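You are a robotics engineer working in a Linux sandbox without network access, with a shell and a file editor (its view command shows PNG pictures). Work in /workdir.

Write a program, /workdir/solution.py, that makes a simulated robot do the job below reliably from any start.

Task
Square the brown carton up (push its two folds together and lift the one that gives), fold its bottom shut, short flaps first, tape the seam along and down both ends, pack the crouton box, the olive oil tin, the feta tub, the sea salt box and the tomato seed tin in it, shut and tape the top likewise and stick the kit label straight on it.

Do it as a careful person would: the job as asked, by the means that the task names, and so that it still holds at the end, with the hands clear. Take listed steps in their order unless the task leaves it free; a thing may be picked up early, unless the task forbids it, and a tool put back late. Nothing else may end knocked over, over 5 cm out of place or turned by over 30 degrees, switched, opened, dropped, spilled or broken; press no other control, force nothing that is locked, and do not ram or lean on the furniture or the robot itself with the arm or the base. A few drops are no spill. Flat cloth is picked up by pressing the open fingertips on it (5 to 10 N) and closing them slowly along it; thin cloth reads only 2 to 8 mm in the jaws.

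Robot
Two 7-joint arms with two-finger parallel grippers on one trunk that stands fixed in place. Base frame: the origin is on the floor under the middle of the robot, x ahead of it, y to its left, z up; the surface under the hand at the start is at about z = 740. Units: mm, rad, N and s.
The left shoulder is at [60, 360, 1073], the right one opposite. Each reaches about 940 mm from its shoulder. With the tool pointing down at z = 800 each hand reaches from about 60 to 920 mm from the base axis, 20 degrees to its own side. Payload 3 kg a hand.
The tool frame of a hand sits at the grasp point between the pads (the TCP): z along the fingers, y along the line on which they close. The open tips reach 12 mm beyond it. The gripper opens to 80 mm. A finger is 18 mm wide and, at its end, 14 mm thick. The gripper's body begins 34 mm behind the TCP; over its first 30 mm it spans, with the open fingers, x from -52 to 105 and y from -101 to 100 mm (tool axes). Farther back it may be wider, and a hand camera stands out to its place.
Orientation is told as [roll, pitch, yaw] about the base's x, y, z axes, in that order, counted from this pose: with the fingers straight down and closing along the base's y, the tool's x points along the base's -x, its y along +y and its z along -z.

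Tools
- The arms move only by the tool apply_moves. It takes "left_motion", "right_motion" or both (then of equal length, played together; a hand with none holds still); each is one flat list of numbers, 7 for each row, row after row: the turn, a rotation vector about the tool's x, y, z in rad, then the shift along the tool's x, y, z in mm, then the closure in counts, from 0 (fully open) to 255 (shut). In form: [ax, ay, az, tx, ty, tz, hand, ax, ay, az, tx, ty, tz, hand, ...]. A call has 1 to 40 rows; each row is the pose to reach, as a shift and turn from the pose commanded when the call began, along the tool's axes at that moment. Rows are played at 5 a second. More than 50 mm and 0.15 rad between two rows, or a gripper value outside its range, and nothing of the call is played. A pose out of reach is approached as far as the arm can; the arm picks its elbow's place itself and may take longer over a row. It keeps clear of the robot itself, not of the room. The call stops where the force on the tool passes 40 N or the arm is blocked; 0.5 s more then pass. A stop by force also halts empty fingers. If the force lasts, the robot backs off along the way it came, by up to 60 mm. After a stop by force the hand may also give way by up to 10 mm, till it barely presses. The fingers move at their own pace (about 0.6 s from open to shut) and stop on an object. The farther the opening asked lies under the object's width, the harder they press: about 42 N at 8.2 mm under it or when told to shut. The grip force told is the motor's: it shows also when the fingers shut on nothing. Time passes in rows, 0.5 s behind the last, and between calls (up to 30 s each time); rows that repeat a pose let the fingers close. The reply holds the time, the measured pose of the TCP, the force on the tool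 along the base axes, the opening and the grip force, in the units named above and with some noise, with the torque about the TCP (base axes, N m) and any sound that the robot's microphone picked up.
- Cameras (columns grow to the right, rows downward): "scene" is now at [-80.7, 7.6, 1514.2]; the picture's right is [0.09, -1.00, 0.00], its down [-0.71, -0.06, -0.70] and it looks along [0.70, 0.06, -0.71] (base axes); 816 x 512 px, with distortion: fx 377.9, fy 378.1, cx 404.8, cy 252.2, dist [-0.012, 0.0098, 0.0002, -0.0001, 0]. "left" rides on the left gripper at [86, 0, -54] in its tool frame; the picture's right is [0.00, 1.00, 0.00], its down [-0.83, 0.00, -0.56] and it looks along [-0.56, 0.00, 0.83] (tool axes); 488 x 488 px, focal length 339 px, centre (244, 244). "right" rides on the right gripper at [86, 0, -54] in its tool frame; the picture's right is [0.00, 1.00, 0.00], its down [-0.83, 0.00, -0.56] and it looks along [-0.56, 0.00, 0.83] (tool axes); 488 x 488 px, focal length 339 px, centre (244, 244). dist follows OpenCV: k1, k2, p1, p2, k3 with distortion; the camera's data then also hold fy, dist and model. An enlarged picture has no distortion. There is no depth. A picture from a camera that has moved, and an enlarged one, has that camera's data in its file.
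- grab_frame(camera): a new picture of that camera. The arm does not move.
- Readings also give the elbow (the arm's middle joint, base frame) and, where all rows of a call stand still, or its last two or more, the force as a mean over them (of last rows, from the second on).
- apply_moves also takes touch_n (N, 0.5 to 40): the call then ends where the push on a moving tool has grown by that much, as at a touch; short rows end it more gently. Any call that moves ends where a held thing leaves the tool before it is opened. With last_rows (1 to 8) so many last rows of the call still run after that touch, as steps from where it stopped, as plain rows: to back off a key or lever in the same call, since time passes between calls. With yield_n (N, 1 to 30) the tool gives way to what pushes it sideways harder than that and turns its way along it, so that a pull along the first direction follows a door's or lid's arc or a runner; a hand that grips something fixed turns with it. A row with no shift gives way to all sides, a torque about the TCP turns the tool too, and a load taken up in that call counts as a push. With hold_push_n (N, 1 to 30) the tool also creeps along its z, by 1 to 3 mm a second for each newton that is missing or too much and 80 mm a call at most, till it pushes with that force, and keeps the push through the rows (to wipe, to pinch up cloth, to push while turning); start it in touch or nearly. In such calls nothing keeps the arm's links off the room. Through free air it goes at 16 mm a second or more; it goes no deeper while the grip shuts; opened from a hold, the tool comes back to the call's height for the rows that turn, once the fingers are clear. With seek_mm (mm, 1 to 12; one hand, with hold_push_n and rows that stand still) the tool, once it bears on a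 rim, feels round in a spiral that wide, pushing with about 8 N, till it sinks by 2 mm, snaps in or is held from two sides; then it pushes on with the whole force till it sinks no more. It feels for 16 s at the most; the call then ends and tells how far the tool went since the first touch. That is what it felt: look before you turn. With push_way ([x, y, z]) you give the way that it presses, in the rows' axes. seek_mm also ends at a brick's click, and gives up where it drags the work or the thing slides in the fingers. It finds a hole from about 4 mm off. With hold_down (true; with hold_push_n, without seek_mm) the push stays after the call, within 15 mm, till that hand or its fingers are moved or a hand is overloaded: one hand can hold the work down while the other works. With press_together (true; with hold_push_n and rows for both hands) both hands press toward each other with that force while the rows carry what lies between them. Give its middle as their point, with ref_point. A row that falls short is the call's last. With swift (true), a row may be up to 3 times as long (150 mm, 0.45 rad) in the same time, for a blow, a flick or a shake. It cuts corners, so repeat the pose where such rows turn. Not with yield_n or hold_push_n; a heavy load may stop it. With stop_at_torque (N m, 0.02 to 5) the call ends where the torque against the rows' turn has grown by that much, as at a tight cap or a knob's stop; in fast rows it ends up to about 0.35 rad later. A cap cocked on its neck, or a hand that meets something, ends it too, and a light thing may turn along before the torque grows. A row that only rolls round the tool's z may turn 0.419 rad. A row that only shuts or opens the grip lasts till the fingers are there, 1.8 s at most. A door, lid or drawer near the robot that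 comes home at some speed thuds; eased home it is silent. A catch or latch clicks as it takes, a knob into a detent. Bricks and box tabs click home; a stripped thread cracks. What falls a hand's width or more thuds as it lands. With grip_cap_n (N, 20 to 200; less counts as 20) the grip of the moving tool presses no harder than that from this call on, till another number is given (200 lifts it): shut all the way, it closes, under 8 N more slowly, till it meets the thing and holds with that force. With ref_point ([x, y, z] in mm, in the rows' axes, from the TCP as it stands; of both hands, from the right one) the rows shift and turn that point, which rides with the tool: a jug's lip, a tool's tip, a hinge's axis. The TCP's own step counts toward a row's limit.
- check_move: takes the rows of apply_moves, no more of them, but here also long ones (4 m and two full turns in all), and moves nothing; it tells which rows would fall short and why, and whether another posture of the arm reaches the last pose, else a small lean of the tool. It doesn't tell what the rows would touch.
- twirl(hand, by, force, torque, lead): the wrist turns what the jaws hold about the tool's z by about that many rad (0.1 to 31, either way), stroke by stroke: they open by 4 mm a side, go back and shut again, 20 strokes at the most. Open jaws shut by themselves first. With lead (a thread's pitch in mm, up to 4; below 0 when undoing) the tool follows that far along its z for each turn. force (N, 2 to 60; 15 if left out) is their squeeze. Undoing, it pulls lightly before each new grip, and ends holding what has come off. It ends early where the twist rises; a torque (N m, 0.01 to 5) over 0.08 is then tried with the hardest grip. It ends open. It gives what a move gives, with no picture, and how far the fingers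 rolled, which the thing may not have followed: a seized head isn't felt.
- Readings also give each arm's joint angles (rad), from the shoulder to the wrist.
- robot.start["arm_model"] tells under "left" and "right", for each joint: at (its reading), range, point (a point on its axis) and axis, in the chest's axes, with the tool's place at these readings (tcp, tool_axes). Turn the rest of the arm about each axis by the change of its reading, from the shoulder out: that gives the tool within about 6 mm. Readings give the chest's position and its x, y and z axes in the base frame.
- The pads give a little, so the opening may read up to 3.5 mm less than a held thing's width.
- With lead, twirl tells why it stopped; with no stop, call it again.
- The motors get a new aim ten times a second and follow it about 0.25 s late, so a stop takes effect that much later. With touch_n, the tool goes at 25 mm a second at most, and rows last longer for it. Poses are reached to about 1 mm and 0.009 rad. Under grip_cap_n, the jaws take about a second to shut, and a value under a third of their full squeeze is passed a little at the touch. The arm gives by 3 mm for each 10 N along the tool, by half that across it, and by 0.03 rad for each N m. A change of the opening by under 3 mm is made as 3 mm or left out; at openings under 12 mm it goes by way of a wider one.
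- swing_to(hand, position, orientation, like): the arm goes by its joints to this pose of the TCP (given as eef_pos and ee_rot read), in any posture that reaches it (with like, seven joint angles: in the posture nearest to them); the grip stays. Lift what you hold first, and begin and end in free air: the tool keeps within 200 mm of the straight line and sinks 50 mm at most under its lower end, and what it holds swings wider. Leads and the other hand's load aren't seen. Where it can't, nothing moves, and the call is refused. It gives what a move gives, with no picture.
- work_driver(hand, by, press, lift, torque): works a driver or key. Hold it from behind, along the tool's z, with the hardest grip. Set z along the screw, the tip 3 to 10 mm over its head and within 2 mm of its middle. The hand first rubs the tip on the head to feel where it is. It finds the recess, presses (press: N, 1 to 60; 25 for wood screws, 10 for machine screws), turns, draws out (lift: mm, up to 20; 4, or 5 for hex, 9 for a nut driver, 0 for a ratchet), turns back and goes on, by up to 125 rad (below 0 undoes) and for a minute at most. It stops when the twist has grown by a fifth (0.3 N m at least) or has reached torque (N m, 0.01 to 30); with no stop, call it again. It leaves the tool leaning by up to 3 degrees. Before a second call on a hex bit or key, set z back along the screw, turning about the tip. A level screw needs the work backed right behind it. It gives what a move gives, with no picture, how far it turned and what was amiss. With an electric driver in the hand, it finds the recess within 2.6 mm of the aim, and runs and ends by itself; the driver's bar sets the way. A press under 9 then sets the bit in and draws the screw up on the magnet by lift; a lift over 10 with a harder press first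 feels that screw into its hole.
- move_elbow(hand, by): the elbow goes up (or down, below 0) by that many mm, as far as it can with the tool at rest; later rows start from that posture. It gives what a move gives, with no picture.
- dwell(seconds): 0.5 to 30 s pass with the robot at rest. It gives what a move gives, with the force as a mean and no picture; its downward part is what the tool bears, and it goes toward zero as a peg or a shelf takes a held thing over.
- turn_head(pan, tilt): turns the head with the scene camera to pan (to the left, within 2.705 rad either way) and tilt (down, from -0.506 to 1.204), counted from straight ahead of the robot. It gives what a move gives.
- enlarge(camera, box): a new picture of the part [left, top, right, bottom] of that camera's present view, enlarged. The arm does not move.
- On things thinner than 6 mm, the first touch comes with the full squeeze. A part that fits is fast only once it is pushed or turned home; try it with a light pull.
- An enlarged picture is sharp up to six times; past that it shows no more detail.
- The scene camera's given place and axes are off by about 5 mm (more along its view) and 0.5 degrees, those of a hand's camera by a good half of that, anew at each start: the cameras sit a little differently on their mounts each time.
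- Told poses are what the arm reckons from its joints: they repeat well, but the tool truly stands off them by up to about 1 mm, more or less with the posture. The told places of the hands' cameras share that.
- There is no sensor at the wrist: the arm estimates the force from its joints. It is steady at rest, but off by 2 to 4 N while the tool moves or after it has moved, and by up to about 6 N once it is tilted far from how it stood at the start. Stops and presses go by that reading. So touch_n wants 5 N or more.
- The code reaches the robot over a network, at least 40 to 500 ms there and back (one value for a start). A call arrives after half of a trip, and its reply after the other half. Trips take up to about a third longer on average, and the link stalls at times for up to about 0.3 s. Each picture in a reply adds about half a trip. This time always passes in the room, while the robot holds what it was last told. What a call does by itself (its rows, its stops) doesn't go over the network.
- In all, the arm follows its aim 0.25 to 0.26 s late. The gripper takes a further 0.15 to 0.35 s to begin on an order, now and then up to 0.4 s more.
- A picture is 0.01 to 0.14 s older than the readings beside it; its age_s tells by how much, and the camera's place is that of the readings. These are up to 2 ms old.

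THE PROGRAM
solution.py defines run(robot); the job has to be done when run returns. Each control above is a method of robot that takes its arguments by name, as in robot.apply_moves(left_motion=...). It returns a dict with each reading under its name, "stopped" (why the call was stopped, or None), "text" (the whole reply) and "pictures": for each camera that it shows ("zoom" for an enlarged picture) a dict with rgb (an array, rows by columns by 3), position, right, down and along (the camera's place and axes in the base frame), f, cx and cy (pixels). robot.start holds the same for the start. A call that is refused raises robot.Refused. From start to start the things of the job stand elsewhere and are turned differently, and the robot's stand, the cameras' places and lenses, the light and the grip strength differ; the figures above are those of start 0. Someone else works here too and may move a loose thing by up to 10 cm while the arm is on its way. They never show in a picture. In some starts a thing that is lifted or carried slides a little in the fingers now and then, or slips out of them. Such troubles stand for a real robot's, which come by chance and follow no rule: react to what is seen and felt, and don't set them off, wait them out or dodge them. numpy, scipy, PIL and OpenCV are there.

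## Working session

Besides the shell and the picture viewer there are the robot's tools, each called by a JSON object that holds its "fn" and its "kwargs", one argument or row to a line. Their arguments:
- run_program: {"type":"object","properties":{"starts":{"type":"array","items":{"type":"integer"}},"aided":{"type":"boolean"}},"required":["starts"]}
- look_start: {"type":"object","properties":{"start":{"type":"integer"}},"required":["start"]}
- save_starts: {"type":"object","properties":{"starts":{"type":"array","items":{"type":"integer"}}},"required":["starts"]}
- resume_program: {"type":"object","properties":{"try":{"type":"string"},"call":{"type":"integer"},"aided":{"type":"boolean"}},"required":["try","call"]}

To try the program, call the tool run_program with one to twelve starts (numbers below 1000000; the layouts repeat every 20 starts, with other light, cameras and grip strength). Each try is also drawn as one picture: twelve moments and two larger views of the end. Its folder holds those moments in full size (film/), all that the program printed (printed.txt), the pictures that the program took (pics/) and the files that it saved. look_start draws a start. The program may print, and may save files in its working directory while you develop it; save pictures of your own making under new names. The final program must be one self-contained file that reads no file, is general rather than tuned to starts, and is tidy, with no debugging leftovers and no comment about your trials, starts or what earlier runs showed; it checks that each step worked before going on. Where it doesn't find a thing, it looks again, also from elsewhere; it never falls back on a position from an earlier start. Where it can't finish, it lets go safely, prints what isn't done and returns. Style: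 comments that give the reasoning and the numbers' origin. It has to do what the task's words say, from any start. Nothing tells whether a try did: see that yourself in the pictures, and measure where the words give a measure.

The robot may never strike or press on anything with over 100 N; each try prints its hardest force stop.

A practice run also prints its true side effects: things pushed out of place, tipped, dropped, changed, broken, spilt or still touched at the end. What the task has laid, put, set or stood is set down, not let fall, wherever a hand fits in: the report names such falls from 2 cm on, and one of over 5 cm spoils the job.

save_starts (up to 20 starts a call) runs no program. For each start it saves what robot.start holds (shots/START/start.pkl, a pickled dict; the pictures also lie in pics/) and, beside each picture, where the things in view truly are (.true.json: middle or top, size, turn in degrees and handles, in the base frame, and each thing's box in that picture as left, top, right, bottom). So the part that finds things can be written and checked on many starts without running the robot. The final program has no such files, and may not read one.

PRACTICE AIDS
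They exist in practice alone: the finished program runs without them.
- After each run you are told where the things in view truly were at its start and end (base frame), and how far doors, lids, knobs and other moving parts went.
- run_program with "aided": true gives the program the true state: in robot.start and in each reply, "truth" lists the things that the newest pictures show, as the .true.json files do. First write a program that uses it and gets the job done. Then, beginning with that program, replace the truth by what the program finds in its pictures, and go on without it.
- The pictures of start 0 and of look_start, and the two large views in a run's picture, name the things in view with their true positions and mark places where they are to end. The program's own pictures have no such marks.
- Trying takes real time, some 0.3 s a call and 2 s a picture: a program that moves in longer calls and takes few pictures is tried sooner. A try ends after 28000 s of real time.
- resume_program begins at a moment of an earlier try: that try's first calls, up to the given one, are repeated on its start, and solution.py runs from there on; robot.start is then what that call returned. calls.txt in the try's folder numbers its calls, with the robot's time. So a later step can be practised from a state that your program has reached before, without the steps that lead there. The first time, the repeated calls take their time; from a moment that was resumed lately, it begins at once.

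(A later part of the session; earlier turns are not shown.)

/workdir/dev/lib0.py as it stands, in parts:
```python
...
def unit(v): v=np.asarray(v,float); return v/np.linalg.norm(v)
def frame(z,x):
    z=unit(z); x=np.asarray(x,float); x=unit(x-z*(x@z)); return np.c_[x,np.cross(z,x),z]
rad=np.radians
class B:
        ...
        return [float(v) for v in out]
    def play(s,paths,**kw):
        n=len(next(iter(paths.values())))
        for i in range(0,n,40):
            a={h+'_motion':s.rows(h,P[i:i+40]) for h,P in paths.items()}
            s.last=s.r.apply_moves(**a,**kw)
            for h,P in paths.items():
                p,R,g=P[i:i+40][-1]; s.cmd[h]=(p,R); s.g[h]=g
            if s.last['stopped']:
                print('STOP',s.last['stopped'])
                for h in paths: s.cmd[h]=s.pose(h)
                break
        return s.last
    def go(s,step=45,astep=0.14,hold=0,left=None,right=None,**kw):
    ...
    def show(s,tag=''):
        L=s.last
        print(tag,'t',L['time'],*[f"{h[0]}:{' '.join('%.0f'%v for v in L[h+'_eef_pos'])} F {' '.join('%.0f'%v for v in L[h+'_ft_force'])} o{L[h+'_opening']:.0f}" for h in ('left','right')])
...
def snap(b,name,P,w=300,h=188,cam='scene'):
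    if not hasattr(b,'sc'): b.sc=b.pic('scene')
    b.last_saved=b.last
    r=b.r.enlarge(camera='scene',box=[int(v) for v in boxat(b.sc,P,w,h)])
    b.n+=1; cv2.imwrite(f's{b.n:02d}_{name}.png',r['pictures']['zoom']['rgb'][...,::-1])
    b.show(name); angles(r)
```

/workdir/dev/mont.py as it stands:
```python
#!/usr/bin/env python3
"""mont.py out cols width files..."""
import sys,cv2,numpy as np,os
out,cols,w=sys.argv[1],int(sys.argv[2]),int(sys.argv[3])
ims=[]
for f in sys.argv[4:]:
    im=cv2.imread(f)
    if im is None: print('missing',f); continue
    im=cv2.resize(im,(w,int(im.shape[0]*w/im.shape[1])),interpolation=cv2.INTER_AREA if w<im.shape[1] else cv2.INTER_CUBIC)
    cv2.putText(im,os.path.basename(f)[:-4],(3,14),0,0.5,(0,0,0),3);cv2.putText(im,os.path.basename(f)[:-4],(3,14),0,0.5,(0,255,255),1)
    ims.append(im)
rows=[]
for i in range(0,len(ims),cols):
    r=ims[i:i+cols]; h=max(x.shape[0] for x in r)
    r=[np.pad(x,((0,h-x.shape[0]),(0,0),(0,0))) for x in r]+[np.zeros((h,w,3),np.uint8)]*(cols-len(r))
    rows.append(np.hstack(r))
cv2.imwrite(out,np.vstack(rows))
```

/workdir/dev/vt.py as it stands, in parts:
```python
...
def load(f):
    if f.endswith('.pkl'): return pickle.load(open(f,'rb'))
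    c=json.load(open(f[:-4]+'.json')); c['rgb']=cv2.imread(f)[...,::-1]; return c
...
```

View /workdir/start0/pics/000_scene.png

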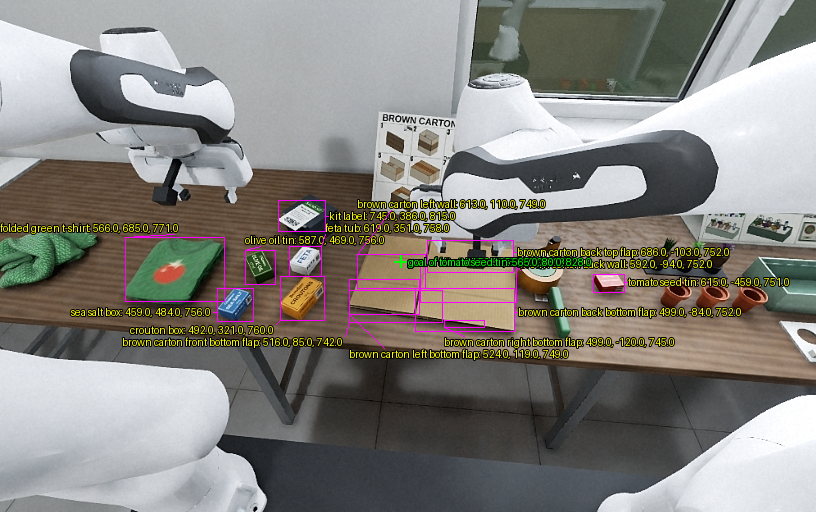

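```bash
cd /workdir; python3 -c "
import json
T=json.load(open('shots/4/pics/000_scene.true.json'))
for t in T['things']: print(t)
"; cat dev/e8.py; cat dev/kin.py; ls runs; ls runs/*/ | head -80
```

```text
{'name': 'crouton box', 'centre': [308.0, 208.0, 760.0], 'size': [100.0, 54.0, 40.0], 'yaw': 171.0, 'tilt': 0, 'foot_top_z': [740.0, 780.0], 'box': [261, 259, 296, 304]}
{'name': 'brown carton inside', 'top': [374.0, 5.0, 828.0], 'size': [228.0, 158.0], 'yaw': -90.0}
{'name': 'olive oil tin', 'centre': [323.0, 390.0, 756.0], 'size': [90.0, 50.0, 32.0], 'yaw': 52.0, 'tilt': 0, 'foot_top_z': [740.0, 772.0], 'box': [174, 269, 224, 307]}
{'name': 'feta tub', 'centre': [449.0, 220.0, 758.0], 'size': [70.0, 52.0, 36.0], 'yaw': -157.0, 'tilt': 0, 'foot_top_z': [740.0, 776.0], 'box': [259, 215, 291, 251]}
{'name': 'sea salt box', 'centre': [461.0, 337.0, 756.0], 'size': [70.0, 46.0, 32.0], 'yaw': -136.0, 'tilt': 0, 'foot_top_z': [740.0, 772.0], 'box': [210, 220, 246, 251]}
{'name': 'tomato seed tin', 'centre': [303.0, -574.0, 751.0], 'size': [60.0, 42.0, 22.0], 'yaw': -4.0, 'tilt': 0, 'foot_top_z': [740.0, 762.0], 'box': [578, 225, 598, 246]}
{'name': 'kit label', 'centre': [554.0, 250.0, 815.0], 'size': [76.0, 114.0, 0.0], 'yaw': -90.0, 'tilt': 0, 'foot_top_z': [814.0, 816.0], 'box': [240, 170, 272, 208]}
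{'name': 'leaflet', 'centre': [793.0, -110.0, 873.0], 'size': [420.0, 193.0, 265.0], 'yaw': -90.0, 'tilt': 0, 'foot_top_z': [740.0, 1005.0], 'box': [295, 37, 457, 162]}
{'name': 'brown carton back top flap', 'centre': [513.0, -165.0, 752.0], 'handles': [[548.0, -165.0, 752.0]], 'moves': 'turns', 'axis': [0.0, 1.0, 0.0], 'pivot': [470.0, -165.0, 752.0], 'now': 0.0, 'shut_open': [90.0, 0.0], 'box': [374, 178, 464, 214]}
{'name': 'label feeder', 'centre': [580.0, 250.0, 777.0], 'size': [120.0, 118.0, 75.0], 'yaw': -90.0, 'tilt': 0, 'foot_top_z': [740.0, 815.0], 'box': [233, 163, 288, 216]}
{'name': 'brown carton back wall', 'centre': [419.0, -165.0, 752.0], 'moves': 'turns', 'axis': [-1.0, 0.0, 0.0], 'pivot': [419.0, -285.0, 750.0], 'now': 178.0, 'shut_open': [90.0, 0.0], 'box': [377, 201, 475, 246]}
{'name': 'brown carton front top flap', 'centre': [513.0, 5.0, 742.0], 'handles': [[548.0, 5.0, 742.0]], 'moves': 'turns', 'axis': [0.0, -1.0, 0.0], 'pivot': [470.0, 5.0, 742.0], 'now': 0.0, 'shut_open': [90.0, 0.0], 'box': [314, 191, 378, 214]}
{'name': 'brown carton left top flap', 'centre': [509.0, 40.0, 749.0], 'handles': [[544.0, 40.0, 749.0]], 'moves': 'turns', 'axis': [0.0, 1.0, -0.03], 'pivot': [466.0, 40.0, 749.0], 'now': 0.0, 'shut_open': [90.0, 0.0], 'box': [313, 191, 377, 225]}
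{'name': 'brown carton left wall', 'centre': [419.0, 40.0, 749.0], 'moves': 'turns', 'axis': [-1.0, 0.0, 0.0], 'pivot': [419.0, -45.0, 750.0], 'now': 2.0, 'shut_open': [90.0, 0.0], 'box': [313, 214, 383, 256]}
{'name': 'green tape gun', 'centre': [448.0, -406.0, 769.0], 'size': [307.0, 125.0, 58.0], 'yaw': 2.0, 'tilt': 0, 'foot_top_z': [740.0, 798.0], 'handles': [[355.0, -427.0, 769.0]], 'box': [482, 149, 546, 248]}
{'name': 'brown carton back bottom flap', 'centre': [325.0, -165.0, 752.0], 'handles': [[290.0, -204.0, 752.0]], 'moves': 'turns', 'axis': [0.0, -1.0, 0.0], 'pivot': [368.0, -165.0, 752.0], 'now': 0.0, 'shut_open': [90.0, 0.0], 'box': [384, 232, 484, 276]}
def run(robot):
    b=B(robot)
    G0=Rz(rad(2)); O=np.array([594.7,-449.7,769.])
    gp=np.array([-173.6,34.8,0])
    b.go(right=([420,-421,900],G0@R0,0))
    b.go(right=(O+G0@gp,G0@R0,100),step=20,hold=2)
    b.go(right=(None,None,255),hold=4)
    def gun(o,lean):
        a=np.array([np.sin(lean),0,-np.cos(lean)]); k=np.array([0,-1,0.]); G=np.c_[a,np.cross(k,a),k]
        return np.array(o)+G@gp,G@R0,255
    b.go(right=([420,-421,800],None),step=8)
    Y=-170
    p,R=campose(np.array([450,130,900.]),[450,Y,770],[0,0,1])
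    b.go(left=(p+[0,0,100],R)); b.go(left=(p,R))
    def v(n):
        b.show(n); print('     T',b.last['right_torque'],[l for l in b.last['text'].split('\n') if 'sound' in l or 'hear' in l]); b.n+=1; b.zoom('left',[94,160,394,330],f's{b.n:02d}_{n}')
    b.go(right=([420,-421,1050],None))
    b.go(right=(None,Rz(rad(-90))@R0))
    b.go(right=gun([530,Y,860],rad(0)),hold=3)
    b.go(right=gun([530,Y,775],rad(0)),step=20)
    b.go(right=gun([530,Y,745],rad(0)),step=2,touch_n=6); v('touch')
    z=(b.cmd['right'][0]-gun([0,0,0],0)[0])[2]; print('z',z)
    b.go(right=gun([530,Y,z-1.5],rad(0)),step=2,hold=2); v('press')
    for x in (510,480): b.go(right=gun([x,Y,z-1.5],rad(0)),step=5,hold=2); v(f'x{x}')
    b.go(right=gun([480,Y,z-1.5],rad(-38)),step=5,astep=0.04,hold=2); v('lean')
    b.go(right=gun([440,Y,z-1.5],rad(-38)),step=5,astep=0.04,hold=2); v('lean440')
    b.go(right=gun([400,Y,z-1.5],rad(20)),step=5,astep=0.04,hold=2); v('lean400')
    b.go(right=gun([390,Y,z+20],rad(0)),step=4,hold=2); v('up20')
    b.go(right=gun([370,Y,z+30],rad(-20)),step=4,astep=0.04,hold=2); v('up30')
    b.go(right=gun([360,Y,z+40],rad(-45)),step=4,astep=0.04,hold=2); v('l45')
    b.go(right=gun([360,Y,z+130],rad(0)),step=10,hold=2); v('end')
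    snap(b,'scene',[450,Y,760],150,94)
import numpy as np
from scipy.spatial.transform import Rotation as Rot
def rodr(w,a):
    K=np.array([[0,-w[2],w[1]],[w[2],0,-w[0]],[-w[1],w[0],0]]); return np.eye(3)+np.sin(a)*K+(1-np.cos(a))*K@K
class Arm:
    def __init__(s,start,h):
        m=start['arm_model'][h]; C=np.array(start['chest axes']).T; c=np.array(start['chest position'])
        s.h=h; s.q0=np.array(m['at']); s.lim=np.array(m['range'])
        s.P=np.array(m['point'])@C.T+c; s.W=np.array(m['axis'])@C.T; s.W/=np.linalg.norm(s.W,axis=1)[:,None]
        s.tcp=C@np.array(m['tcp'])+c; s.T=C@np.array(m['tool_axes']).T
        P,W=s.P,s.W; S=[]
        def add(l,p,r): S.append((l,p,r))
        up=P[2]-P[1]; up/=np.linalg.norm(up)
        add(1,P[1],95)
        for t in (120,190,250): add(2,P[1]+up*t,62)
        for t in (-55,0,55): add(3,P[3]+W[3]*t,58)
        fw=W[4]*np.sign(W[4]@(P[4]-P[3]))
        sd=W[5]*(-1 if h=='left' else 1)*s.__class__.SIDE
        for t in (290,230): add(4,P[4]-fw*t,60)
        add(4,P[4]-fw*170+sd*35,52)
        for t in (120,70): add(4,P[4]-fw*t+sd*80,42)
        add(4,P[4]+sd*40,54); add(4,P[4]+sd*76,54)
        add(5,P[4]-sd*5,50)
        z=s.T[:,2]
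        for t in (-240,-207,-175): add(5,s.tcp+z*t,48)
        add(6,s.tcp+z*-140,46)
        s.S=S
    SIDE=1
    def fk(s,q):
        R=np.eye(3); t=np.zeros(3); out=[]
        for i in range(7):
            Ri=rodr(s.W[i],q[i]-s.q0[i]); t=t+R@(s.P[i]-Ri@s.P[i]); R=R@Ri; out.append((R,t))
        return out
    def tool(s,q):
        R,t=s.fk(q)[-1]; return R@s.tcp+t,R@s.T
    def spheres(s,q):
        F=s.fk(q); return np.array([list(F[l][0]@p+F[l][1])+[r] for l,p,r in s.S])
    def ik(s,p,R,q,iters=60,pull=0.05):
        q=np.array(q,float); mid=s.lim.mean(1); half=(s.lim[:,1]-s.lim[:,0])/2
        for it in range(iters):
            F=s.fk(q); tp=F[6][0]@s.tcp+F[6][1]; tR=F[6][0]@s.T
            e=np.r_[(p-tp)/300,Rot.from_matrix(R@tR.T).as_rotvec()]
            W=np.array([F[i][0]@s.W[i] for i in range(7)]); P=np.array([F[i][0]@s.P[i]+F[i][1] for i in range(7)])
            J=np.r_[np.cross(W,tp-P).T/300,W.T]
            Ji=J.T@np.linalg.inv(J@J.T+1e-4*np.eye(6))
            g=-((q-mid)/half)**5*pull*(it<iters-8)
            dq=Ji@e+(np.eye(7)-Ji@J)@g
            q=np.clip(q+dq*min(1,0.3/(np.abs(dq).max()+1e-9)),s.lim[:,0],s.lim[:,1])
        return q,np.linalg.norm(e[:3])*300,np.linalg.norm(e[3:])
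002_start4
003_start4
004_start4
005_start4
006_start4
007_start4
008_start4
009_start4
010_start4
runs/002_start4/:
calls.txt
feed1.pkl
feed1.png
feed2.pkl
feed2.png
feeder.pkl
feeder.png
film
film.png
gun.pkl
gun.png
gun_s1.pkl
gun_s1.png
gun_s2.pkl
gun_s2.png
gun_top.pkl
gun_top.png
gun_topz.pkl
gun_topz.png
leaf2.pkl
leaf2.png
leaf3_0.pkl
leaf3_0.png
leaf3_1.pkl
leaf3_1.png
leaf3_2.pkl
leaf3_2.png
leaf3_3.pkl
leaf3_3.png
leaflet.pkl
leaflet.png
pics
printed.txt
scene.pkl
scene.png
solution.py

runs/003_start4/:
calls.txt
film
film.png
fold_l.pkl
fold_l.png
fold_r.pkl
fold_r.png
hand_x1.pkl
hand_x1.png
hand_x2.pkl
hand_x2.png
hand_y.pkl
hand_y.png
hand_z.pkl
hand_z.png
nose_f.pkl
nose_f.png
nose_s.pkl
nose_s.png
nose_s2.pkl
nose_s2.png
nose_top.pkl
nose_top.png
pics
printed.txt
solution.py
tip_x.pkl
tip_x.png
tip_y.pkl
tip_y.png

runs/004_start4/:
calls.txt
film
film.png
pics
printed.txt
s01_above.png
solution.py

runs/005_start4/:
```

```bash
cd /workdir; python3 dev/mont.py /tmp/m.png 2 700 runs/002_start4/leaflet.png runs/002_start4/leaf2.png runs/002_start4/gun_top.png runs/003_start4/nose_s.png
```

```text
(no output)
```

View /tmp/m.png

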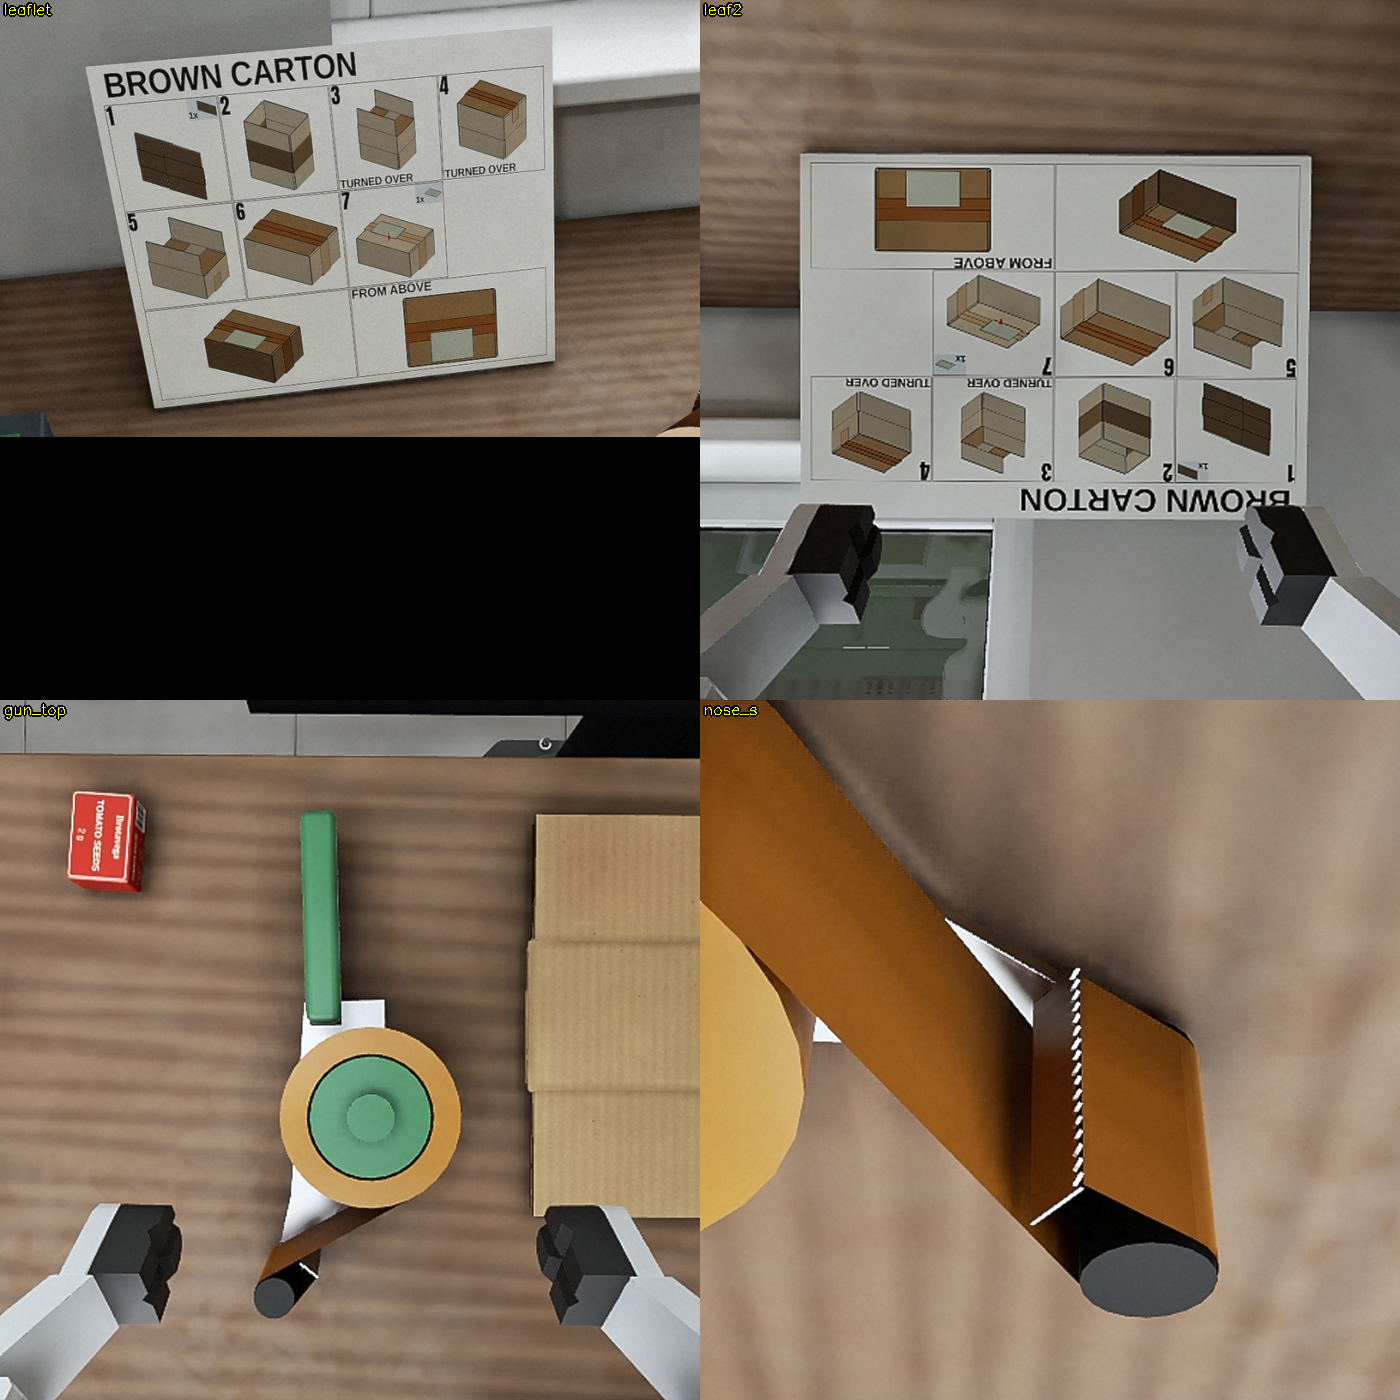

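```bash
cd /workdir; cat > dev/e9.py <<'EOF'
def run(robot):
    b=B(robot)
    X=419
    C=[X,-80,850]
    def hand(side,phi,y,z,up):
        zz=np.array([0,-side*np.sin(phi),-np.cos(phi)])
        R=frame(zz,[0,side,0])
        inw=np.array([0,-side*np.cos(phi),np.sin(phi)])
        return np.array([X,y,z])-zz*(12-up)-inw*9,R,255
    L=lambda y,z,phi=10:hand(1,rad(phi),y,z,2); Rt=lambda y,z,phi=-12:hand(-1,rad(phi),y,z,9)
    yl,yr=125,-285
    b.go(left=L(yl+12,850),right=Rt(yr-12,850))
    b.go(left=L(yl+8,756),right=Rt(yr-8,761))
    b.go(left=L(yl+8,746),right=Rt(yr-8,751),step=3,hold=1)
    b.go(left=L(yl-2,746),right=Rt(yr+2,751),step=3,hold=1); b.show()
    def state(th,tau=None,By=-115):
        tau=max(0,min(th-55,np.interp(th,[55,90,120,150,160],[16,35,47,47,42]))) if tau is None else tau
        t,u=rad(th),rad(tau); Bz=745
        sq=np.interp(th,[2,8,14,25,60,90],[2,4,3,0,-2,-3])
        A=np.array([By+240*np.cos(u),Bz+1+240*np.sin(u)]); Cc=np.array([By-170*np.cos(t-u),Bz+170*np.sin(t-u)])
        d=unit(A-Cc); A=A-d*sq; Cc=Cc+d*sq
        lp=np.interp(th-tau,[55,80,110],[10,28,55]); rp=np.interp(th,[0,50,90,130],[-12,-20,-5,15])
        return L(A[0],A[1],lp),Rt(Cc[0],Cc[1],rp)
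    cur=[2]
    def to(th,tau=None):
        ths=np.linspace(cur[0],th,int(abs(th-cur[0])/2.5)+2)[1:]; cur[0]=th
        S=[state(t) for t in ths]; S+=S[-1:]*2
        b.play({'left':[s[0] for s in S],'right':[s[1] for s in S]})
        snap(b,f'th{th}',C,360,226)
    for th in (40,90,120,135,150,135,120,105,95,88,80): to(th)
    b.last=robot.dwell(seconds=5)
    snap(b,'released20',C,360,226)
EOF
cat dev/lib0.py dev/e9.py > solution.py
```

```text
(no output)
```

{"fn": "run_program", "kwargs": {
  "starts": [4],
  "aided": true
}}

```text
start 4: the program crashed; ended at 26 s after 18 calls; force stops 2, the hardest at 56 N; side effects: kit carton is still touched; kit carton right is still touched; kit carton left is still touched; picture: runs/011_start4/film.png
truly, at the start (base frame, mm): crouton box middle [308.0, 208.0, 760.0], turned 171.0 degrees; brown carton inside top [374.0, 5.0, 828.0], turned -90.0 degrees; olive oil tin middle [323.0, 390.0, 756.0], turned 52.0 degrees; feta tub middle [449.0, 220.0, 758.0], turned -157.0 degrees; sea salt box middle [461.0, 337.0, 756.0], turned -136.0 degrees; tomato seed tin middle [303.0, -574.0, 751.0], turned -4.0 degrees; kit label middle [554.0, 250.0, 815.0], turned -90.0 degrees; leaflet middle [793.0, -110.0, 873.0], turned -90.0 degrees; brown carton back top flap middle [513.0, -165.0, 752.0], turned to 0.0 degrees (shut 90.0, open 0.0); label feeder middle [580.0, 250.0, 777.0], turned -90.0 degrees; brown carton back wall middle [419.0, -165.0, 752.0], turned to 178.0 degrees (shut 90.0, open 0.0); brown carton front top flap middle [513.0, 5.0, 742.0], turned to 0.0 degrees (shut 90.0, open 0.0); brown carton left top flap middle [509.0, 40.0, 749.0], turned to 0.0 degrees (shut 90.0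, open 0.0); brown carton left wall middle [419.0, 40.0, 749.0], turned to 2.0 degrees (shut 90.0, open 0.0); green tape gun middle [448.0, -406.0, 769.0], turned 2.0 degrees; brown carton back bottom flap middle [325.0, -165.0, 752.0], turned to 0.0 degrees (shut 90.0, open 0.0)
truly, at the end (base frame, mm): brown carton middle [423.0, -8.0, 831.0], turned -90.0 degrees; crouton box middle [308.0, 208.0, 760.0], turned 171.0 degrees; brown carton inside top [378.0, -73.0, 888.0], turned -90.0 degrees; olive oil tin middle [323.0, 390.0, 756.0], turned 52.0 degrees; feta tub middle [449.0, 220.0, 758.0], turned -157.0 degrees; sea salt box middle [461.0, 337.0, 756.0], turned -136.0 degrees; tomato seed tin middle [303.0, -574.0, 751.0], turned -4.0 degrees; kit label middle [554.0, 250.0, 815.0], turned -90.0 degrees; brown carton right wall middle [423.0, -96.0, 827.0], turned to 135.0 degrees (shut 90.0, open 0.0); brown carton left wall middle [424.0, 66.0, 1007.0], turned to 135.0 degrees (shut 90.0, open 0.0); brown carton right bottom flap middle [333.0, -96.0, 827.0], turned to 0.0 degrees (shut 90.0, open 0.0); brown carton left bottom flap middle [334.0, 67.0, 1007.0], turned to 0.0 degrees (shut 90.0, open 0.0); brown carton left top flap middle [514.0, 66.0, 1007.0], turned to 0.0 degrees (shut 90.0, open 0.0); brown carton right top flap middle [513.0, -97.0, 827.0], turned to 0.0 degrees (shut 90.0, open 0.0); brown carton back wall middle [423.0, -21.0, 1003.0], turned to 45.0 degrees (shut 90.0, open 0.0); brown carton front bottom flap middle [329.0, -8.0, 831.0], turned to -0.0 degrees (shut 90.0, open 0.0)
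truly, parts that move: brown carton back top flap turns from 90 (shut) to 0 (open) degrees: 0 at the start, 0 to 0 on the way, 0 at the end; brown carton back wall turns from 90 (shut) to 0 (open) degrees: 178 at the start, 45 to 178 on the way, 45 at the end; brown carton front top flap turns from 90 (shut) to 0 (open) degrees: 0 at the start, 0 to 0 on the way, 0 at the end; brown carton left top flap turns from 90 (shut) to 0 (open) degrees: 0 at the start, 0 to 0 on the way, 0 at the end; brown carton left wall turns from 90 (shut) to 0 (open) degrees: 2 at the start, 2 to 135 on the way, 135 at the end; brown carton back bottom flap turns from 90 (shut) to 0 (open) degrees: 0 at the start, 0 to 0 on the way, 0 at the end; brown carton left bottom flap turns from 90 (shut) to 0 (open) degrees: 0 at the start, 0 to 0 on the way, 0 at the end; brown carton front bottom flap turns from 90 (shut) to 0 (open) degrees: 0 at the start, 0 to 0 on the way, -0 at the end
 t 7.3 l:418 136 755 F 1 3 1 o0 r:419 -293 756 F 0 -5 1 o0
th40 t 11.5 l:418 138 754 F 2 2 1 o0 r:418 -254 860 F 0 -3 -1 o0
     C 419 6 743 y-90 t0; bw=141; lw=39
th90 t 16.9 l:418 96 892 F -1 0 1 o0 r:419 -224 888 F -1 -0 -2 o0
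     C 419 -14 811 y-90 t36; bw=91; lw=89; rw=89
th120 t 20.6 l:419 64 928 F -0 1 1 o0 r:419 -177 909 F 0 -2 -3 o0
     C 419 -29 831 y-90 t48; bw=60; lw=120; rw=120
th135 t 23.3 l:419 66 926 F -2 3 2 o0 r:419 -134 915 F 1 -3 -2 o0
     C 419 -27 831 y-90 t49; bw=45; lw=135; rw=135
STOP stopped in row 6 (left hand): the force on the tool passed its limit at 49 N (the readings are from after the stop); the commanded pose is now the measured one
th150 t 25.1 l:423 82 926 F -3 4 0 o0 r:419 -118 911 F 2 -3 -2 o0
     C 422 -11 832 y-90 t49; bw=45; lw=135; rw=135
STOP stopped in row 2 (left hand): the force on the tool passed its limit at 56 N (the readings are from after the stop); the commanded pose is now the measured one
th135 t 26.2 l:424 86 923 F -2 0 2 o0 r:419 -114 907 F -1 -2 -2 o0
     C 423 -9 831 y-90 t49; bw=45; lw=135; rw=135
Traceback (most recent call last):
  File "solution.py", line 134, in run
    for th in (40,90,120,135,150,135,120,105,95,88,80): to(th)
                                                        ~~^^^^
  File "solution.py", line 132, in to
    b.play({'left':[s[0] for s in S],'right':[s[1] for s in S]})
    ~~~~~~^^^^^^^^^^^^^^^^^^^^^^^^^^^^^^^^^^^^^^^^^^^^^^^^^^^^^^
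  File "solution.py", line 30, in play
    s.last=s.r.apply_moves(**a,**kw)
           ~~~~~~~~~~~~~~~^^^^^^^^^^
Refused: row 1 steps farther than a row can; nothing moved
```

```bash
cd /workdir; cut -c1-150 runs/011_start4/calls.txt
```

```text
1 3.0 s apply_moves
2 4.2 s apply_moves
3 5.8 s apply_moves
4 7.3 s apply_moves
5 11.5 s apply_moves
6 11.6 s grab_frame
7 11.7 s enlarge
8 16.9 s apply_moves
9 17.0 s enlarge
10 20.6 s apply_moves
11 20.7 s enlarge
12 23.3 s apply_moves
13 23.3 s enlarge
14 25.1 s apply_moves
15 25.2 s enlarge
16 26.2 s apply_moves
17 26.3 s enlarge
```

```bash
cd /workdir; python3 - <<'EOF'
s=open('dev/e9.py').read()
s=s.replace("""    b.go(left=L(yl+12,850),right=Rt(yr-12,850))
    b.go(left=L(yl+8,756),right=Rt(yr-8,761))
    b.go(left=L(yl+8,746),right=Rt(yr-8,751),step=3,hold=1)
    b.go(left=L(yl-2,746),right=Rt(yr+2,751),step=3,hold=1); b.show()
""","")
s=s.replace("cur=[2]","cur=[135]")
s=s[:s.index("    for th in (40")]+"""    for th in (110,95,85,75,65,134): to(th)
    b.last=robot.dwell(seconds=28); b.show('dwell')
    for th in (110,100,90,80,70): to(th)
    b.last=robot.dwell(seconds=10); snap(b,'wait',C,360,226)
"""
open('dev/e10.py','w').write(s)
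EOF
cat dev/lib0.py dev/e10.py > solution.py
```

```text
(no output)
```

{"fn": "resume_program", "kwargs": {
  "try": "runs/011_start4",
  "call": 12,
  "aided": true
}}

```text
start 4: the program crashed; ended at 78 s after 23 calls; force stops 3, the hardest at 50 N; side effects: kit carton back is still touched; picture: runs/012_start4/film.png
truly, at the start (base frame, mm): crouton box middle [308.0, 208.0, 760.0], turned 171.0 degrees; brown carton inside top [374.0, 5.0, 828.0], turned -90.0 degrees; olive oil tin middle [323.0, 390.0, 756.0], turned 52.0 degrees; feta tub middle [449.0, 220.0, 758.0], turned -157.0 degrees; sea salt box middle [461.0, 337.0, 756.0], turned -136.0 degrees; tomato seed tin middle [303.0, -574.0, 751.0], turned -4.0 degrees; kit label middle [554.0, 250.0, 815.0], turned -90.0 degrees; leaflet middle [793.0, -110.0, 873.0], turned -90.0 degrees; brown carton back top flap middle [513.0, -165.0, 752.0], turned to 0.0 degrees (shut 90.0, open 0.0); label feeder middle [580.0, 250.0, 777.0], turned -90.0 degrees; brown carton back wall middle [419.0, -165.0, 752.0], turned to 178.0 degrees (shut 90.0, open 0.0); brown carton front top flap middle [513.0, 5.0, 742.0], turned to 0.0 degrees (shut 90.0, open 0.0); brown carton left top flap middle [509.0, 40.0, 749.0], turned to 0.0 degrees (shut 90.0, open 0.0); brown carton left wall middle [419.0, 40.0, 749.0], turned to 2.0 degrees (shut 90.0, open 0.0); green tape gun middle [448.0, -406.0, 769.0], turned 2.0 degrees; brown carton back bottom flap middle [325.0, -165.0, 752.0], turned to 0.0 degrees (shut 90.0, open 0.0)
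truly, at the end (base frame, mm): brown carton middle [421.0, 50.0, 742.0], turned -90.0 degrees; crouton box middle [308.0, 208.0, 760.0], turned 171.0 degrees; olive oil tin middle [323.0, 390.0, 756.0], turned 52.0 degrees; feta tub middle [449.0, 220.0, 758.0], turned -157.0 degrees; sea salt box middle [461.0, 337.0, 756.0], turned -136.0 degrees; tomato seed tin middle [303.0, -574.0, 751.0], turned -4.0 degrees; kit label middle [554.0, 250.0, 815.0], turned -90.0 degrees; brown carton back wall middle [421.0, 8.0, 910.0], turned to 104.6 degrees (shut 90.0, open 0.0); brown carton back top flap middle [514.0, 7.0, 910.0], turned to 0.1 degrees (shut 90.0, open 0.0); brown carton back bottom flap middle [327.0, 9.0, 910.0], turned to 0.1 degrees (shut 90.0, open 0.0); brown carton left wall middle [422.0, 151.0, 826.0], turned to 75.4 degrees (shut 90.0, open 0.0); brown carton right wall middle [420.0, -93.0, 826.0], turned to 75.4 degrees (shut 90.0, open 0.0); brown carton left top flap middle [512.0, 150.0, 826.0], turned to 0.0 degrees (shut 90.0, open 0.0); brown carton left bottom flap middle [332.0, 152.0, 826.0], turned to 0.0 degrees (shut 90.0, open 0.0); brown carton right top flap middle [510.0, -93.0, 825.0], turned to 0.0 degrees (shut 90.0, open 0.0); brown carton right bottom flap middle [330.0, -92.0, 825.0], turned to 0.0 degrees (shut 90.0, open 0.0)
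truly, parts that move: brown carton back top flap turns from 90 (shut) to 0 (open) degrees: 0 at the start, 0 to 0.1 on the way, 0.1 at the end; brown carton back wall turns from 90 (shut) to 0 (open) degrees: 178 at the start, 45 to 178 on the way, 104.6 at the end; brown carton front top flap turns from 90 (shut) to 0 (open) degrees: 0 at the start, 0 to 0 on the way, 0 at the end; brown carton left top flap turns from 90 (shut) to 0 (open) degrees: 0 at the start, 0 to 0 on the way, 0 at the end; brown carton left wall turns from 90 (shut) to 0 (open) degrees: 2 at the start, 2 to 135 on the way, 75.4 at the end; brown carton back bottom flap turns from 90 (shut) to 0 (open) degrees: 0 at the start, 0 to 0.1 on the way, 0.1 at the end; brown carton left bottom flap turns from 90 (shut) to 0 (open) degrees: 0 at the start, 0 to 0 on the way, 0 at the end; brown carton front bottom flap turns from 90 (shut) to 0 (open) degrees: 0 at the start, 0 to 0 on the way, -0 at the end
=111
th95 t 29.1 l:419 90 897 F -1 1 1 o0 r:419 -217 893 F 1 0 0 o0
     C 419 -18 814 y-90 t37; bw=85; lw=95; rw=95
th85 t 31.2 l:418 105 874 F 0 -1 2 o0 r:420 -224 889 F -0 2 -2 o0
     C 418 -11 802 y-90 t30; bw=95; lw=85; rw=85
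th75 t 33.3 l:418 122 835 F 1 2 1 o0 r:419 -223 889 F 0 0 -0 o0
     C 418 -3 781 y-90 t19; bw=105; lw=75; rw=75
th65 t 35.4 l:419 133 794 F -0 -0 -0 o0 r:420 -222 890 F 0 0 -2 o0
     C 418 5 742 y-90 t0; bw=113; lw=67; rw=67
th134 t 42.1 l:419 63 924 F -1 -1 2 o0 r:419 -136 915 F 1 -1 -2 o0
     C 418 48 742 y-90 t0; bw=108; lw=72; rw=72
dwell t 71.0 l:419 63 924 F -1 -1 2 o0 r:419 -136 915 F 1 -0 -2 o0
th110 t 74.0 l:419 70 925 F -6 -8 26 o0 r:419 -193 904 F 1 0 -1 o0
     C 418 48 742 y-90 t0; bw=106; lw=74; rw=74
STOP stopped in row 4 (left hand): the force on the tool passed its limit at 40 N (the readings are from after the stop); the commanded pose is now the measured one
th100 t 75.3 l:420 74 926 F -0 -1 2 o0 r:419 -199 901 F 0 -0 -1 o0
     C 420 50 742 y-90 t0; bw=105; lw=75; rw=75
STOP stopped in row 2 (left hand): the force on the tool passed its limit at 48 N (the readings are from after the stop); the commanded pose is now the measured one
th90 t 76.6 l:421 75 926 F -1 -2 6 o0 r:420 -207 897 F 1 2 -1 o0
     C 420 50 742 y-90 t0; bw=105; lw=75; rw=75
STOP stopped in row 2 (left hand): the force on the tool passed its limit at 50 N (the readings are from after the stop); the commanded pose is now the measured one
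th80 t 77.6 l:422 75 926 F -1 -4 5 o0 r:419 -210 895 F -0 -2 -1 o0
     C 421 50 742 y-90 t0; bw=105; lw=75; rw=75
Traceback (most recent call last):
  File "solution.py", line 132, in run
    for th in (110,100,90,80,70): to(th)
                                  ~~^^^^
  File "solution.py", line 128, in to
    b.play({'left':[s[0] for s in S],'right':[s[1] for s in S]})
    ~~~~~~^^^^^^^^^^^^^^^^^^^^^^^^^^^^^^^^^^^^^^^^^^^^^^^^^^^^^^
  File "solution.py", line 30, in play
    s.last=s.r.apply_moves(**a,**kw)
           ~~~~~~~~~~~~~~~^^^^^^^^^^
Refused: row 1 steps farther than a row can; nothing moved
```

```bash
cd /workdir; python3 - <<'EOF'
s=open('dev/e10.py').read()
s=s[:s.index("    for th in (110,95")]+"""    b.last=robot.dwell(seconds=30); b.last=robot.dwell(seconds=30); b.show('dwell')
    for th in (100,90,85,80,75,70): to(th)
    b.last=robot.dwell(seconds=10); snap(b,'wait',C,360,226)
"""
open('dev/e10.py','w').write(s)
EOF
cat dev/lib0.py dev/e10.py > solution.py
```

```text
(no output)
```

{"fn": "resume_program", "kwargs": {
  "try": "runs/011_start4",
  "call": 12,
  "aided": true
}}

```text
start 4: the program ran to its end; ended at 108 s after 17 calls; force stops 0; side effects: none; picture: runs/013_start4/film.png
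truly, at the start (base frame, mm): crouton box middle [308.0, 208.0, 760.0], turned 171.0 degrees; brown carton inside top [374.0, 5.0, 828.0], turned -90.0 degrees; olive oil tin middle [323.0, 390.0, 756.0], turned 52.0 degrees; feta tub middle [449.0, 220.0, 758.0], turned -157.0 degrees; sea salt box middle [461.0, 337.0, 756.0], turned -136.0 degrees; tomato seed tin middle [303.0, -574.0, 751.0], turned -4.0 degrees; kit label middle [554.0, 250.0, 815.0], turned -90.0 degrees; leaflet middle [793.0, -110.0, 873.0], turned -90.0 degrees; brown carton back top flap middle [513.0, -165.0, 752.0], turned to 0.0 degrees (shut 90.0, open 0.0); label feeder middle [580.0, 250.0, 777.0], turned -90.0 degrees; brown carton back wall middle [419.0, -165.0, 752.0], turned to 178.0 degrees (shut 90.0, open 0.0); brown carton front top flap middle [513.0, 5.0, 742.0], turned to 0.0 degrees (shut 90.0, open 0.0); brown carton left top flap middle [509.0, 40.0, 749.0], turned to 0.0 degrees (shut 90.0, open 0.0); brown carton left wall middle [419.0, 40.0, 749.0], turned to 2.0 degrees (shut 90.0, open 0.0); green tape gun middle [448.0, -406.0, 769.0], turned 2.0 degrees; brown carton back bottom flap middle [325.0, -165.0, 752.0], turned to 0.0 degrees (shut 90.0, open 0.0)
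truly, at the end (base frame, mm): brown carton middle [419.0, 4.0, 742.0], turned -90.0 degrees; crouton box middle [308.0, 208.0, 760.0], turned 171.0 degrees; brown carton inside top [374.0, 4.0, 829.0], turned -90.0 degrees; olive oil tin middle [323.0, 390.0, 756.0], turned 52.0 degrees; feta tub middle [449.0, 220.0, 758.0], turned -157.0 degrees; sea salt box middle [461.0, 337.0, 756.0], turned -136.0 degrees; tomato seed tin middle [303.0, -574.0, 751.0], turned -4.0 degrees; brown carton left wall middle [418.0, 97.0, 824.0], turned to 70.0 degrees (shut 90.0, open 0.0); brown carton left top flap middle [508.0, 97.0, 824.0], turned to 0.0 degrees (shut 90.0, open 0.0); brown carton left bottom flap middle [328.0, 97.0, 824.0], turned to 0.0 degrees (shut 90.0, open 0.0); brown carton right wall middle [419.0, -146.0, 823.0], turned to 70.0 degrees (shut 90.0, open 0.0); brown carton right top flap middle [509.0, -146.0, 823.0], turned to 0.0 degrees (shut 90.0, open 0.0); brown carton right bottom flap middle [329.0, -147.0, 823.0], turned to 0.0 degrees (shut 90.0, open 0.0); brown carton back wall middle [419.0, -54.0, 905.0], turned to 110.0 degrees (shut 90.0, open 0.0); brown carton front top flap middle [512.0, 5.0, 742.0], turned to -0.0 degrees (shut 90.0, open 0.0); brown carton front bottom flap middle [325.0, 4.0, 742.0], turned to -0.0 degrees (shut 90.0, open 0.0)
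truly, parts that move: brown carton back top flap turns from 90 (shut) to 0 (open) degrees: 0 at the start, 0 to 0 on the way, 0 at the end; brown carton back wall turns from 90 (shut) to 0 (open) degrees: 178 at the start, 45 to 178 on the way, 110 at the end; brown carton front top flap turns from 90 (shut) to 0 (open) degrees: 0 at the start, 0 to 0 on the way, -0 at the end; brown carton left top flap turns from 90 (shut) to 0 (open) degrees: 0 at the start, 0 to 0 on the way, 0 at the end; brown carton left wall turns from 90 (shut) to 0 (open) degrees: 2 at the start, 2 to 135 on the way, 70 at the end; brown carton back bottom flap turns from 90 (shut) to 0 (open) degrees: 0 at the start, 0 to 0 on the way, 0 at the end; brown carton right wall turns from 90 (shut) to 0 (open) degrees: 135 at the start, 70 to 135 on the way, 70 at the end; brown carton left bottom flap turns from 90 (shut) to 0 (open) degrees: 0 at the start, 0 to 0 on the way, 0 at the end
dwell t 84.4 l:419 66 926 F -2 2 2 o0 r:419 -134 915 F 1 -3 -2 o0
th100 t 88.4 l:419 84 904 F 1 -2 -0 o0 r:419 -209 896 F 0 1 1 o0
     C 419 -21 817 y-90 t39; bw=79; lw=101; rw=101
th90 t 90.6 l:418 94 891 F -0 1 1 o0 r:419 -224 888 F 2 -0 -1 o0
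     C 419 -16 810 y-90 t35; bw=90; lw=90; rw=90
th85 t 92.3 l:418 105 873 F -1 2 0 o0 r:419 -224 889 F 1 -2 0 o0
     C 419 -11 801 y-90 t30; bw=95; lw=85; rw=85
th80 t 94.0 l:419 115 854 F 0 1 1 o0 r:419 -223 889 F 2 -1 1 o0
     C 419 -7 791 y-90 t24; bw=100; lw=80; rw=80
th75 t 95.8 l:419 122 835 F 1 -0 -0 o0 r:419 -223 889 F 0 -1 -0 o0
     C 419 4 742 y-90 t0; bw=110; lw=70; rw=70
th70 t 97.5 l:418 128 815 F -0 -2 1 o0 r:419 -222 890 F 0 1 0 o0
     C 419 4 742 y-90 t0; bw=110; lw=70; rw=70
wait t 108.2 l:418 128 815 F -0 -2 1 o0 r:419 -222 890 F 0 1 0 o0
     C 419 4 742 y-90 t0; bw=110; lw=70; rw=70
```

```bash
cd /workdir; python3 - <<'EOF'
import json,numpy as np,glob,pickle
for s in range(20):
    D={}
    for f in glob.glob(f'shots/{s}/pics/*.true.json'):
        for t in json.load(open(f))['things']: D[t['name']]=t
    ins=D.get('brown carton inside')
    if ins is None: print(s,'no inside',list(D)[:3]); continue
    ya=np.radians(ins['yaw']+90); ex=np.array([np.cos(ya),np.sin(ya)]); ey=np.array([-ex[1],ex[0]])
    m=np.array(ins['top'][:2])+45*ex-85*ey
    o=f"{s:2d} M {m[0]:.0f},{m[1]:.0f} y{ins['yaw']+90:.0f}"
    for n,k in (('leaflet','L'),('label feeder','F'),('green tape gun','G'),('crouton box','c'),('olive oil tin','o'),('feta tub','f'),('sea salt box','s'),('tomato seed tin','t')):
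        if n in D:
            d=np.array(D[n]['centre'][:2])-m; o+=f" {k} {d@ex:.0f},{d@ey:.0f}"+(f"/{D[n]['yaw']-ins['yaw']-(0 if k!='G' else 90):.0f}" if k in'LFG' else '')
    print(o)
st=pickle.load(open('shots/4/start.pkl','rb')); print(np.round(st['arm_model']['right']['range'],2).tolist())
EOF
```

```text
 0 M 601,-9 y-6 c -143,317 o -64,474 f -20,360 s -193,476 t 61,-446
 1 M 527,52 y11 c -140,280 o -48,386 f -37,286 s 69,409 t -218,-501
 2 M 469,-30 y0 F 161,330/0 c -88,249 o -97,425 f 1,472 s 31,351 t -25,-450
 3 M 501,-17 y18 F 244,269/-14 c -28,348 o 8,545 f 222,97 s 157,441 t -292,-381
 4 M 419,-80 y0 L 374,-30/0 F 161,330/0 G 29,-326/2 c -111,288 o -96,470 f 30,300 s 42,417 t -116,-494
 5 M 451,74 y7 F 252,349/-7 c 30,301 o 10,415 f 166,241 s 110,407 t -61,-508
 6 M 459,-11 y14 G 32,-305/-34 c 95,263 o 92,385 f 204,401 s 236,113 t -149,-445
 7 M 497,41 y25 G -49,-259/-36 c 63,281 o 190,269 f 321,349 s 144,514 t -137,-444
 8 M 531,-61 y1 F 199,366/-5 c -65,307 o 43,414 f 36,303 s 224,181 t -87,-461
 9 M 555,71 y17 G -103,-277/6 c -44,324 o 207,423 f -19,418 s 120,279 t -230,-431
10 M 741,-240 y0 F 58,311/-14 c 5,461 o -222,385 f -197,214 s -110,501 t -244,-69
11 M 419,20 y0 L 374,-30/0 F 161,330/0 c -6,271 o -98,463 f 77,453 s 190,151 t -38,-483
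12 M 619,-30 y0 G 29,-326/2 c -85,290 o 36,343 f -44,477 s 111,233 t -149,-491
13 M 469,-80 y0 F 161,330/0 c -95,267 o -108,424 f -6,449 s 44,274 t -69,-473
14 M 437,-24 y2 F 182,381/-10 G 46,-284/-12 c 15,323 o -54,512 f 240,120 s 81,494 t -68,-489
15 M 565,-45 y23 F 309,238/-2 c 46,299 o 75,395 f 191,357 s 92,485 t -269,-345
16 M 610,-66 y4 L 272,-6/-7 G -54,-293/-5 c -66,342 o -205,64 f -180,431 s -95,514 t -169,-415
17 M 501,-72 y1 c 6,452 o 159,477 f 76,276 s -92,455 t 92,-448
18 M 630,0 y5 G -71,-268/-2 c -89,292 o -146,450 f 55,315 s 81,445 t -101,-485
19 M 519,120 y0 c 61,463 o -68,440 f 19,335 s -52,330 t -77,-484
[[-2.86, 2.86], [-1.73, 1.73], [-2.86, 2.86], [0.1, 3.04], [-2.86, 2.86], [-0.58, 3.12], [-3.65, 2.08]]
```

```bash
cd /workdir; python3 - <<'EOF'
s=open('dev/lib0.py').read()
s=s.replace("""    def play(s,paths,**kw):
        n=len""","""    def dense(s,paths,step=48,astep=0.145):
        out={h:[] for h in paths}; prev={h:s.cmd[h] for h in paths}
        for i in range(len(next(iter(paths.values())))):
            n=1; rv={}
            for h,P in paths.items():
                rv[h]=Rot.from_matrix(prev[h][1].T@P[i][1]).as_rotvec()
                n=max(n,int(np.ceil(np.linalg.norm(P[i][0]-prev[h][0])/step)),int(np.ceil(np.linalg.norm(rv[h])/astep)))
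            for h,P in paths.items():
                p0,Rc=prev[h]; p,R,g=P[i]
                out[h]+=[(p0+(p-p0)*k/n,Rc@Rot.from_rotvec(rv[h]*k/n).as_matrix(),g) for k in range(1,n+1)]; prev[h]=(p,R)
        return out
    def play(s,paths,**kw):
        paths=s.dense(paths,50,0.15)
        n=len""")
s=s.replace("print('STOP',s.last['stopped'])","print('STOP',s.last['stopped'][:90])")
open('dev/lib0.py','w').write(s)
s=open('dev/e10.py').read()
s=s[:s.index("    b.last=robot.dwell(seconds=30)")]+"""    to(108)
    def st2(th,tau,By):
        t,u=rad(th),rad(tau); Bz=745
        A=np.array([By+240*np.cos(u),Bz+1+240*np.sin(u)]); Cc=np.array([By-170*np.cos(t-u),Bz+170*np.sin(t-u)])
        d=unit(A-Cc); A=A+d*3; Cc=Cc-d*3
        return L(A[0],A[1],np.interp(tau,[42,100],[18,10])),Rt(Cc[0],Cc[1],np.interp(tau,[42,100],[4,40]))
    S=[st2(108,tau,-115+120*(tau-42)/58) for tau in np.linspace(42,100,24)]
    b.play({'left':[s[0] for s in S[:12]],'right':[s[1] for s in S[:12]]}); snap(b,'half',C,360,226)
    b.play({'left':[s[0] for s in S[12:]],'right':[s[1] for s in S[12:]]}); snap(b,'laid',C,360,226)
    b.go(left=(b.cmd['left'][0]+[0,60,0],),right=(b.cmd['right'][0]+[0,-15,0],),step=5)
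    b.go(left=(b.cmd['left'][0]+[0,130,30],),right=(b.cmd['right'][0]+[0,-60,120],),step=10)
    snap(b,'free',C,360,226)
"""
open('dev/e11.py','w').write(s)
EOF
cat dev/lib0.py dev/e11.py > solution.py
```

```text
(no output)
```

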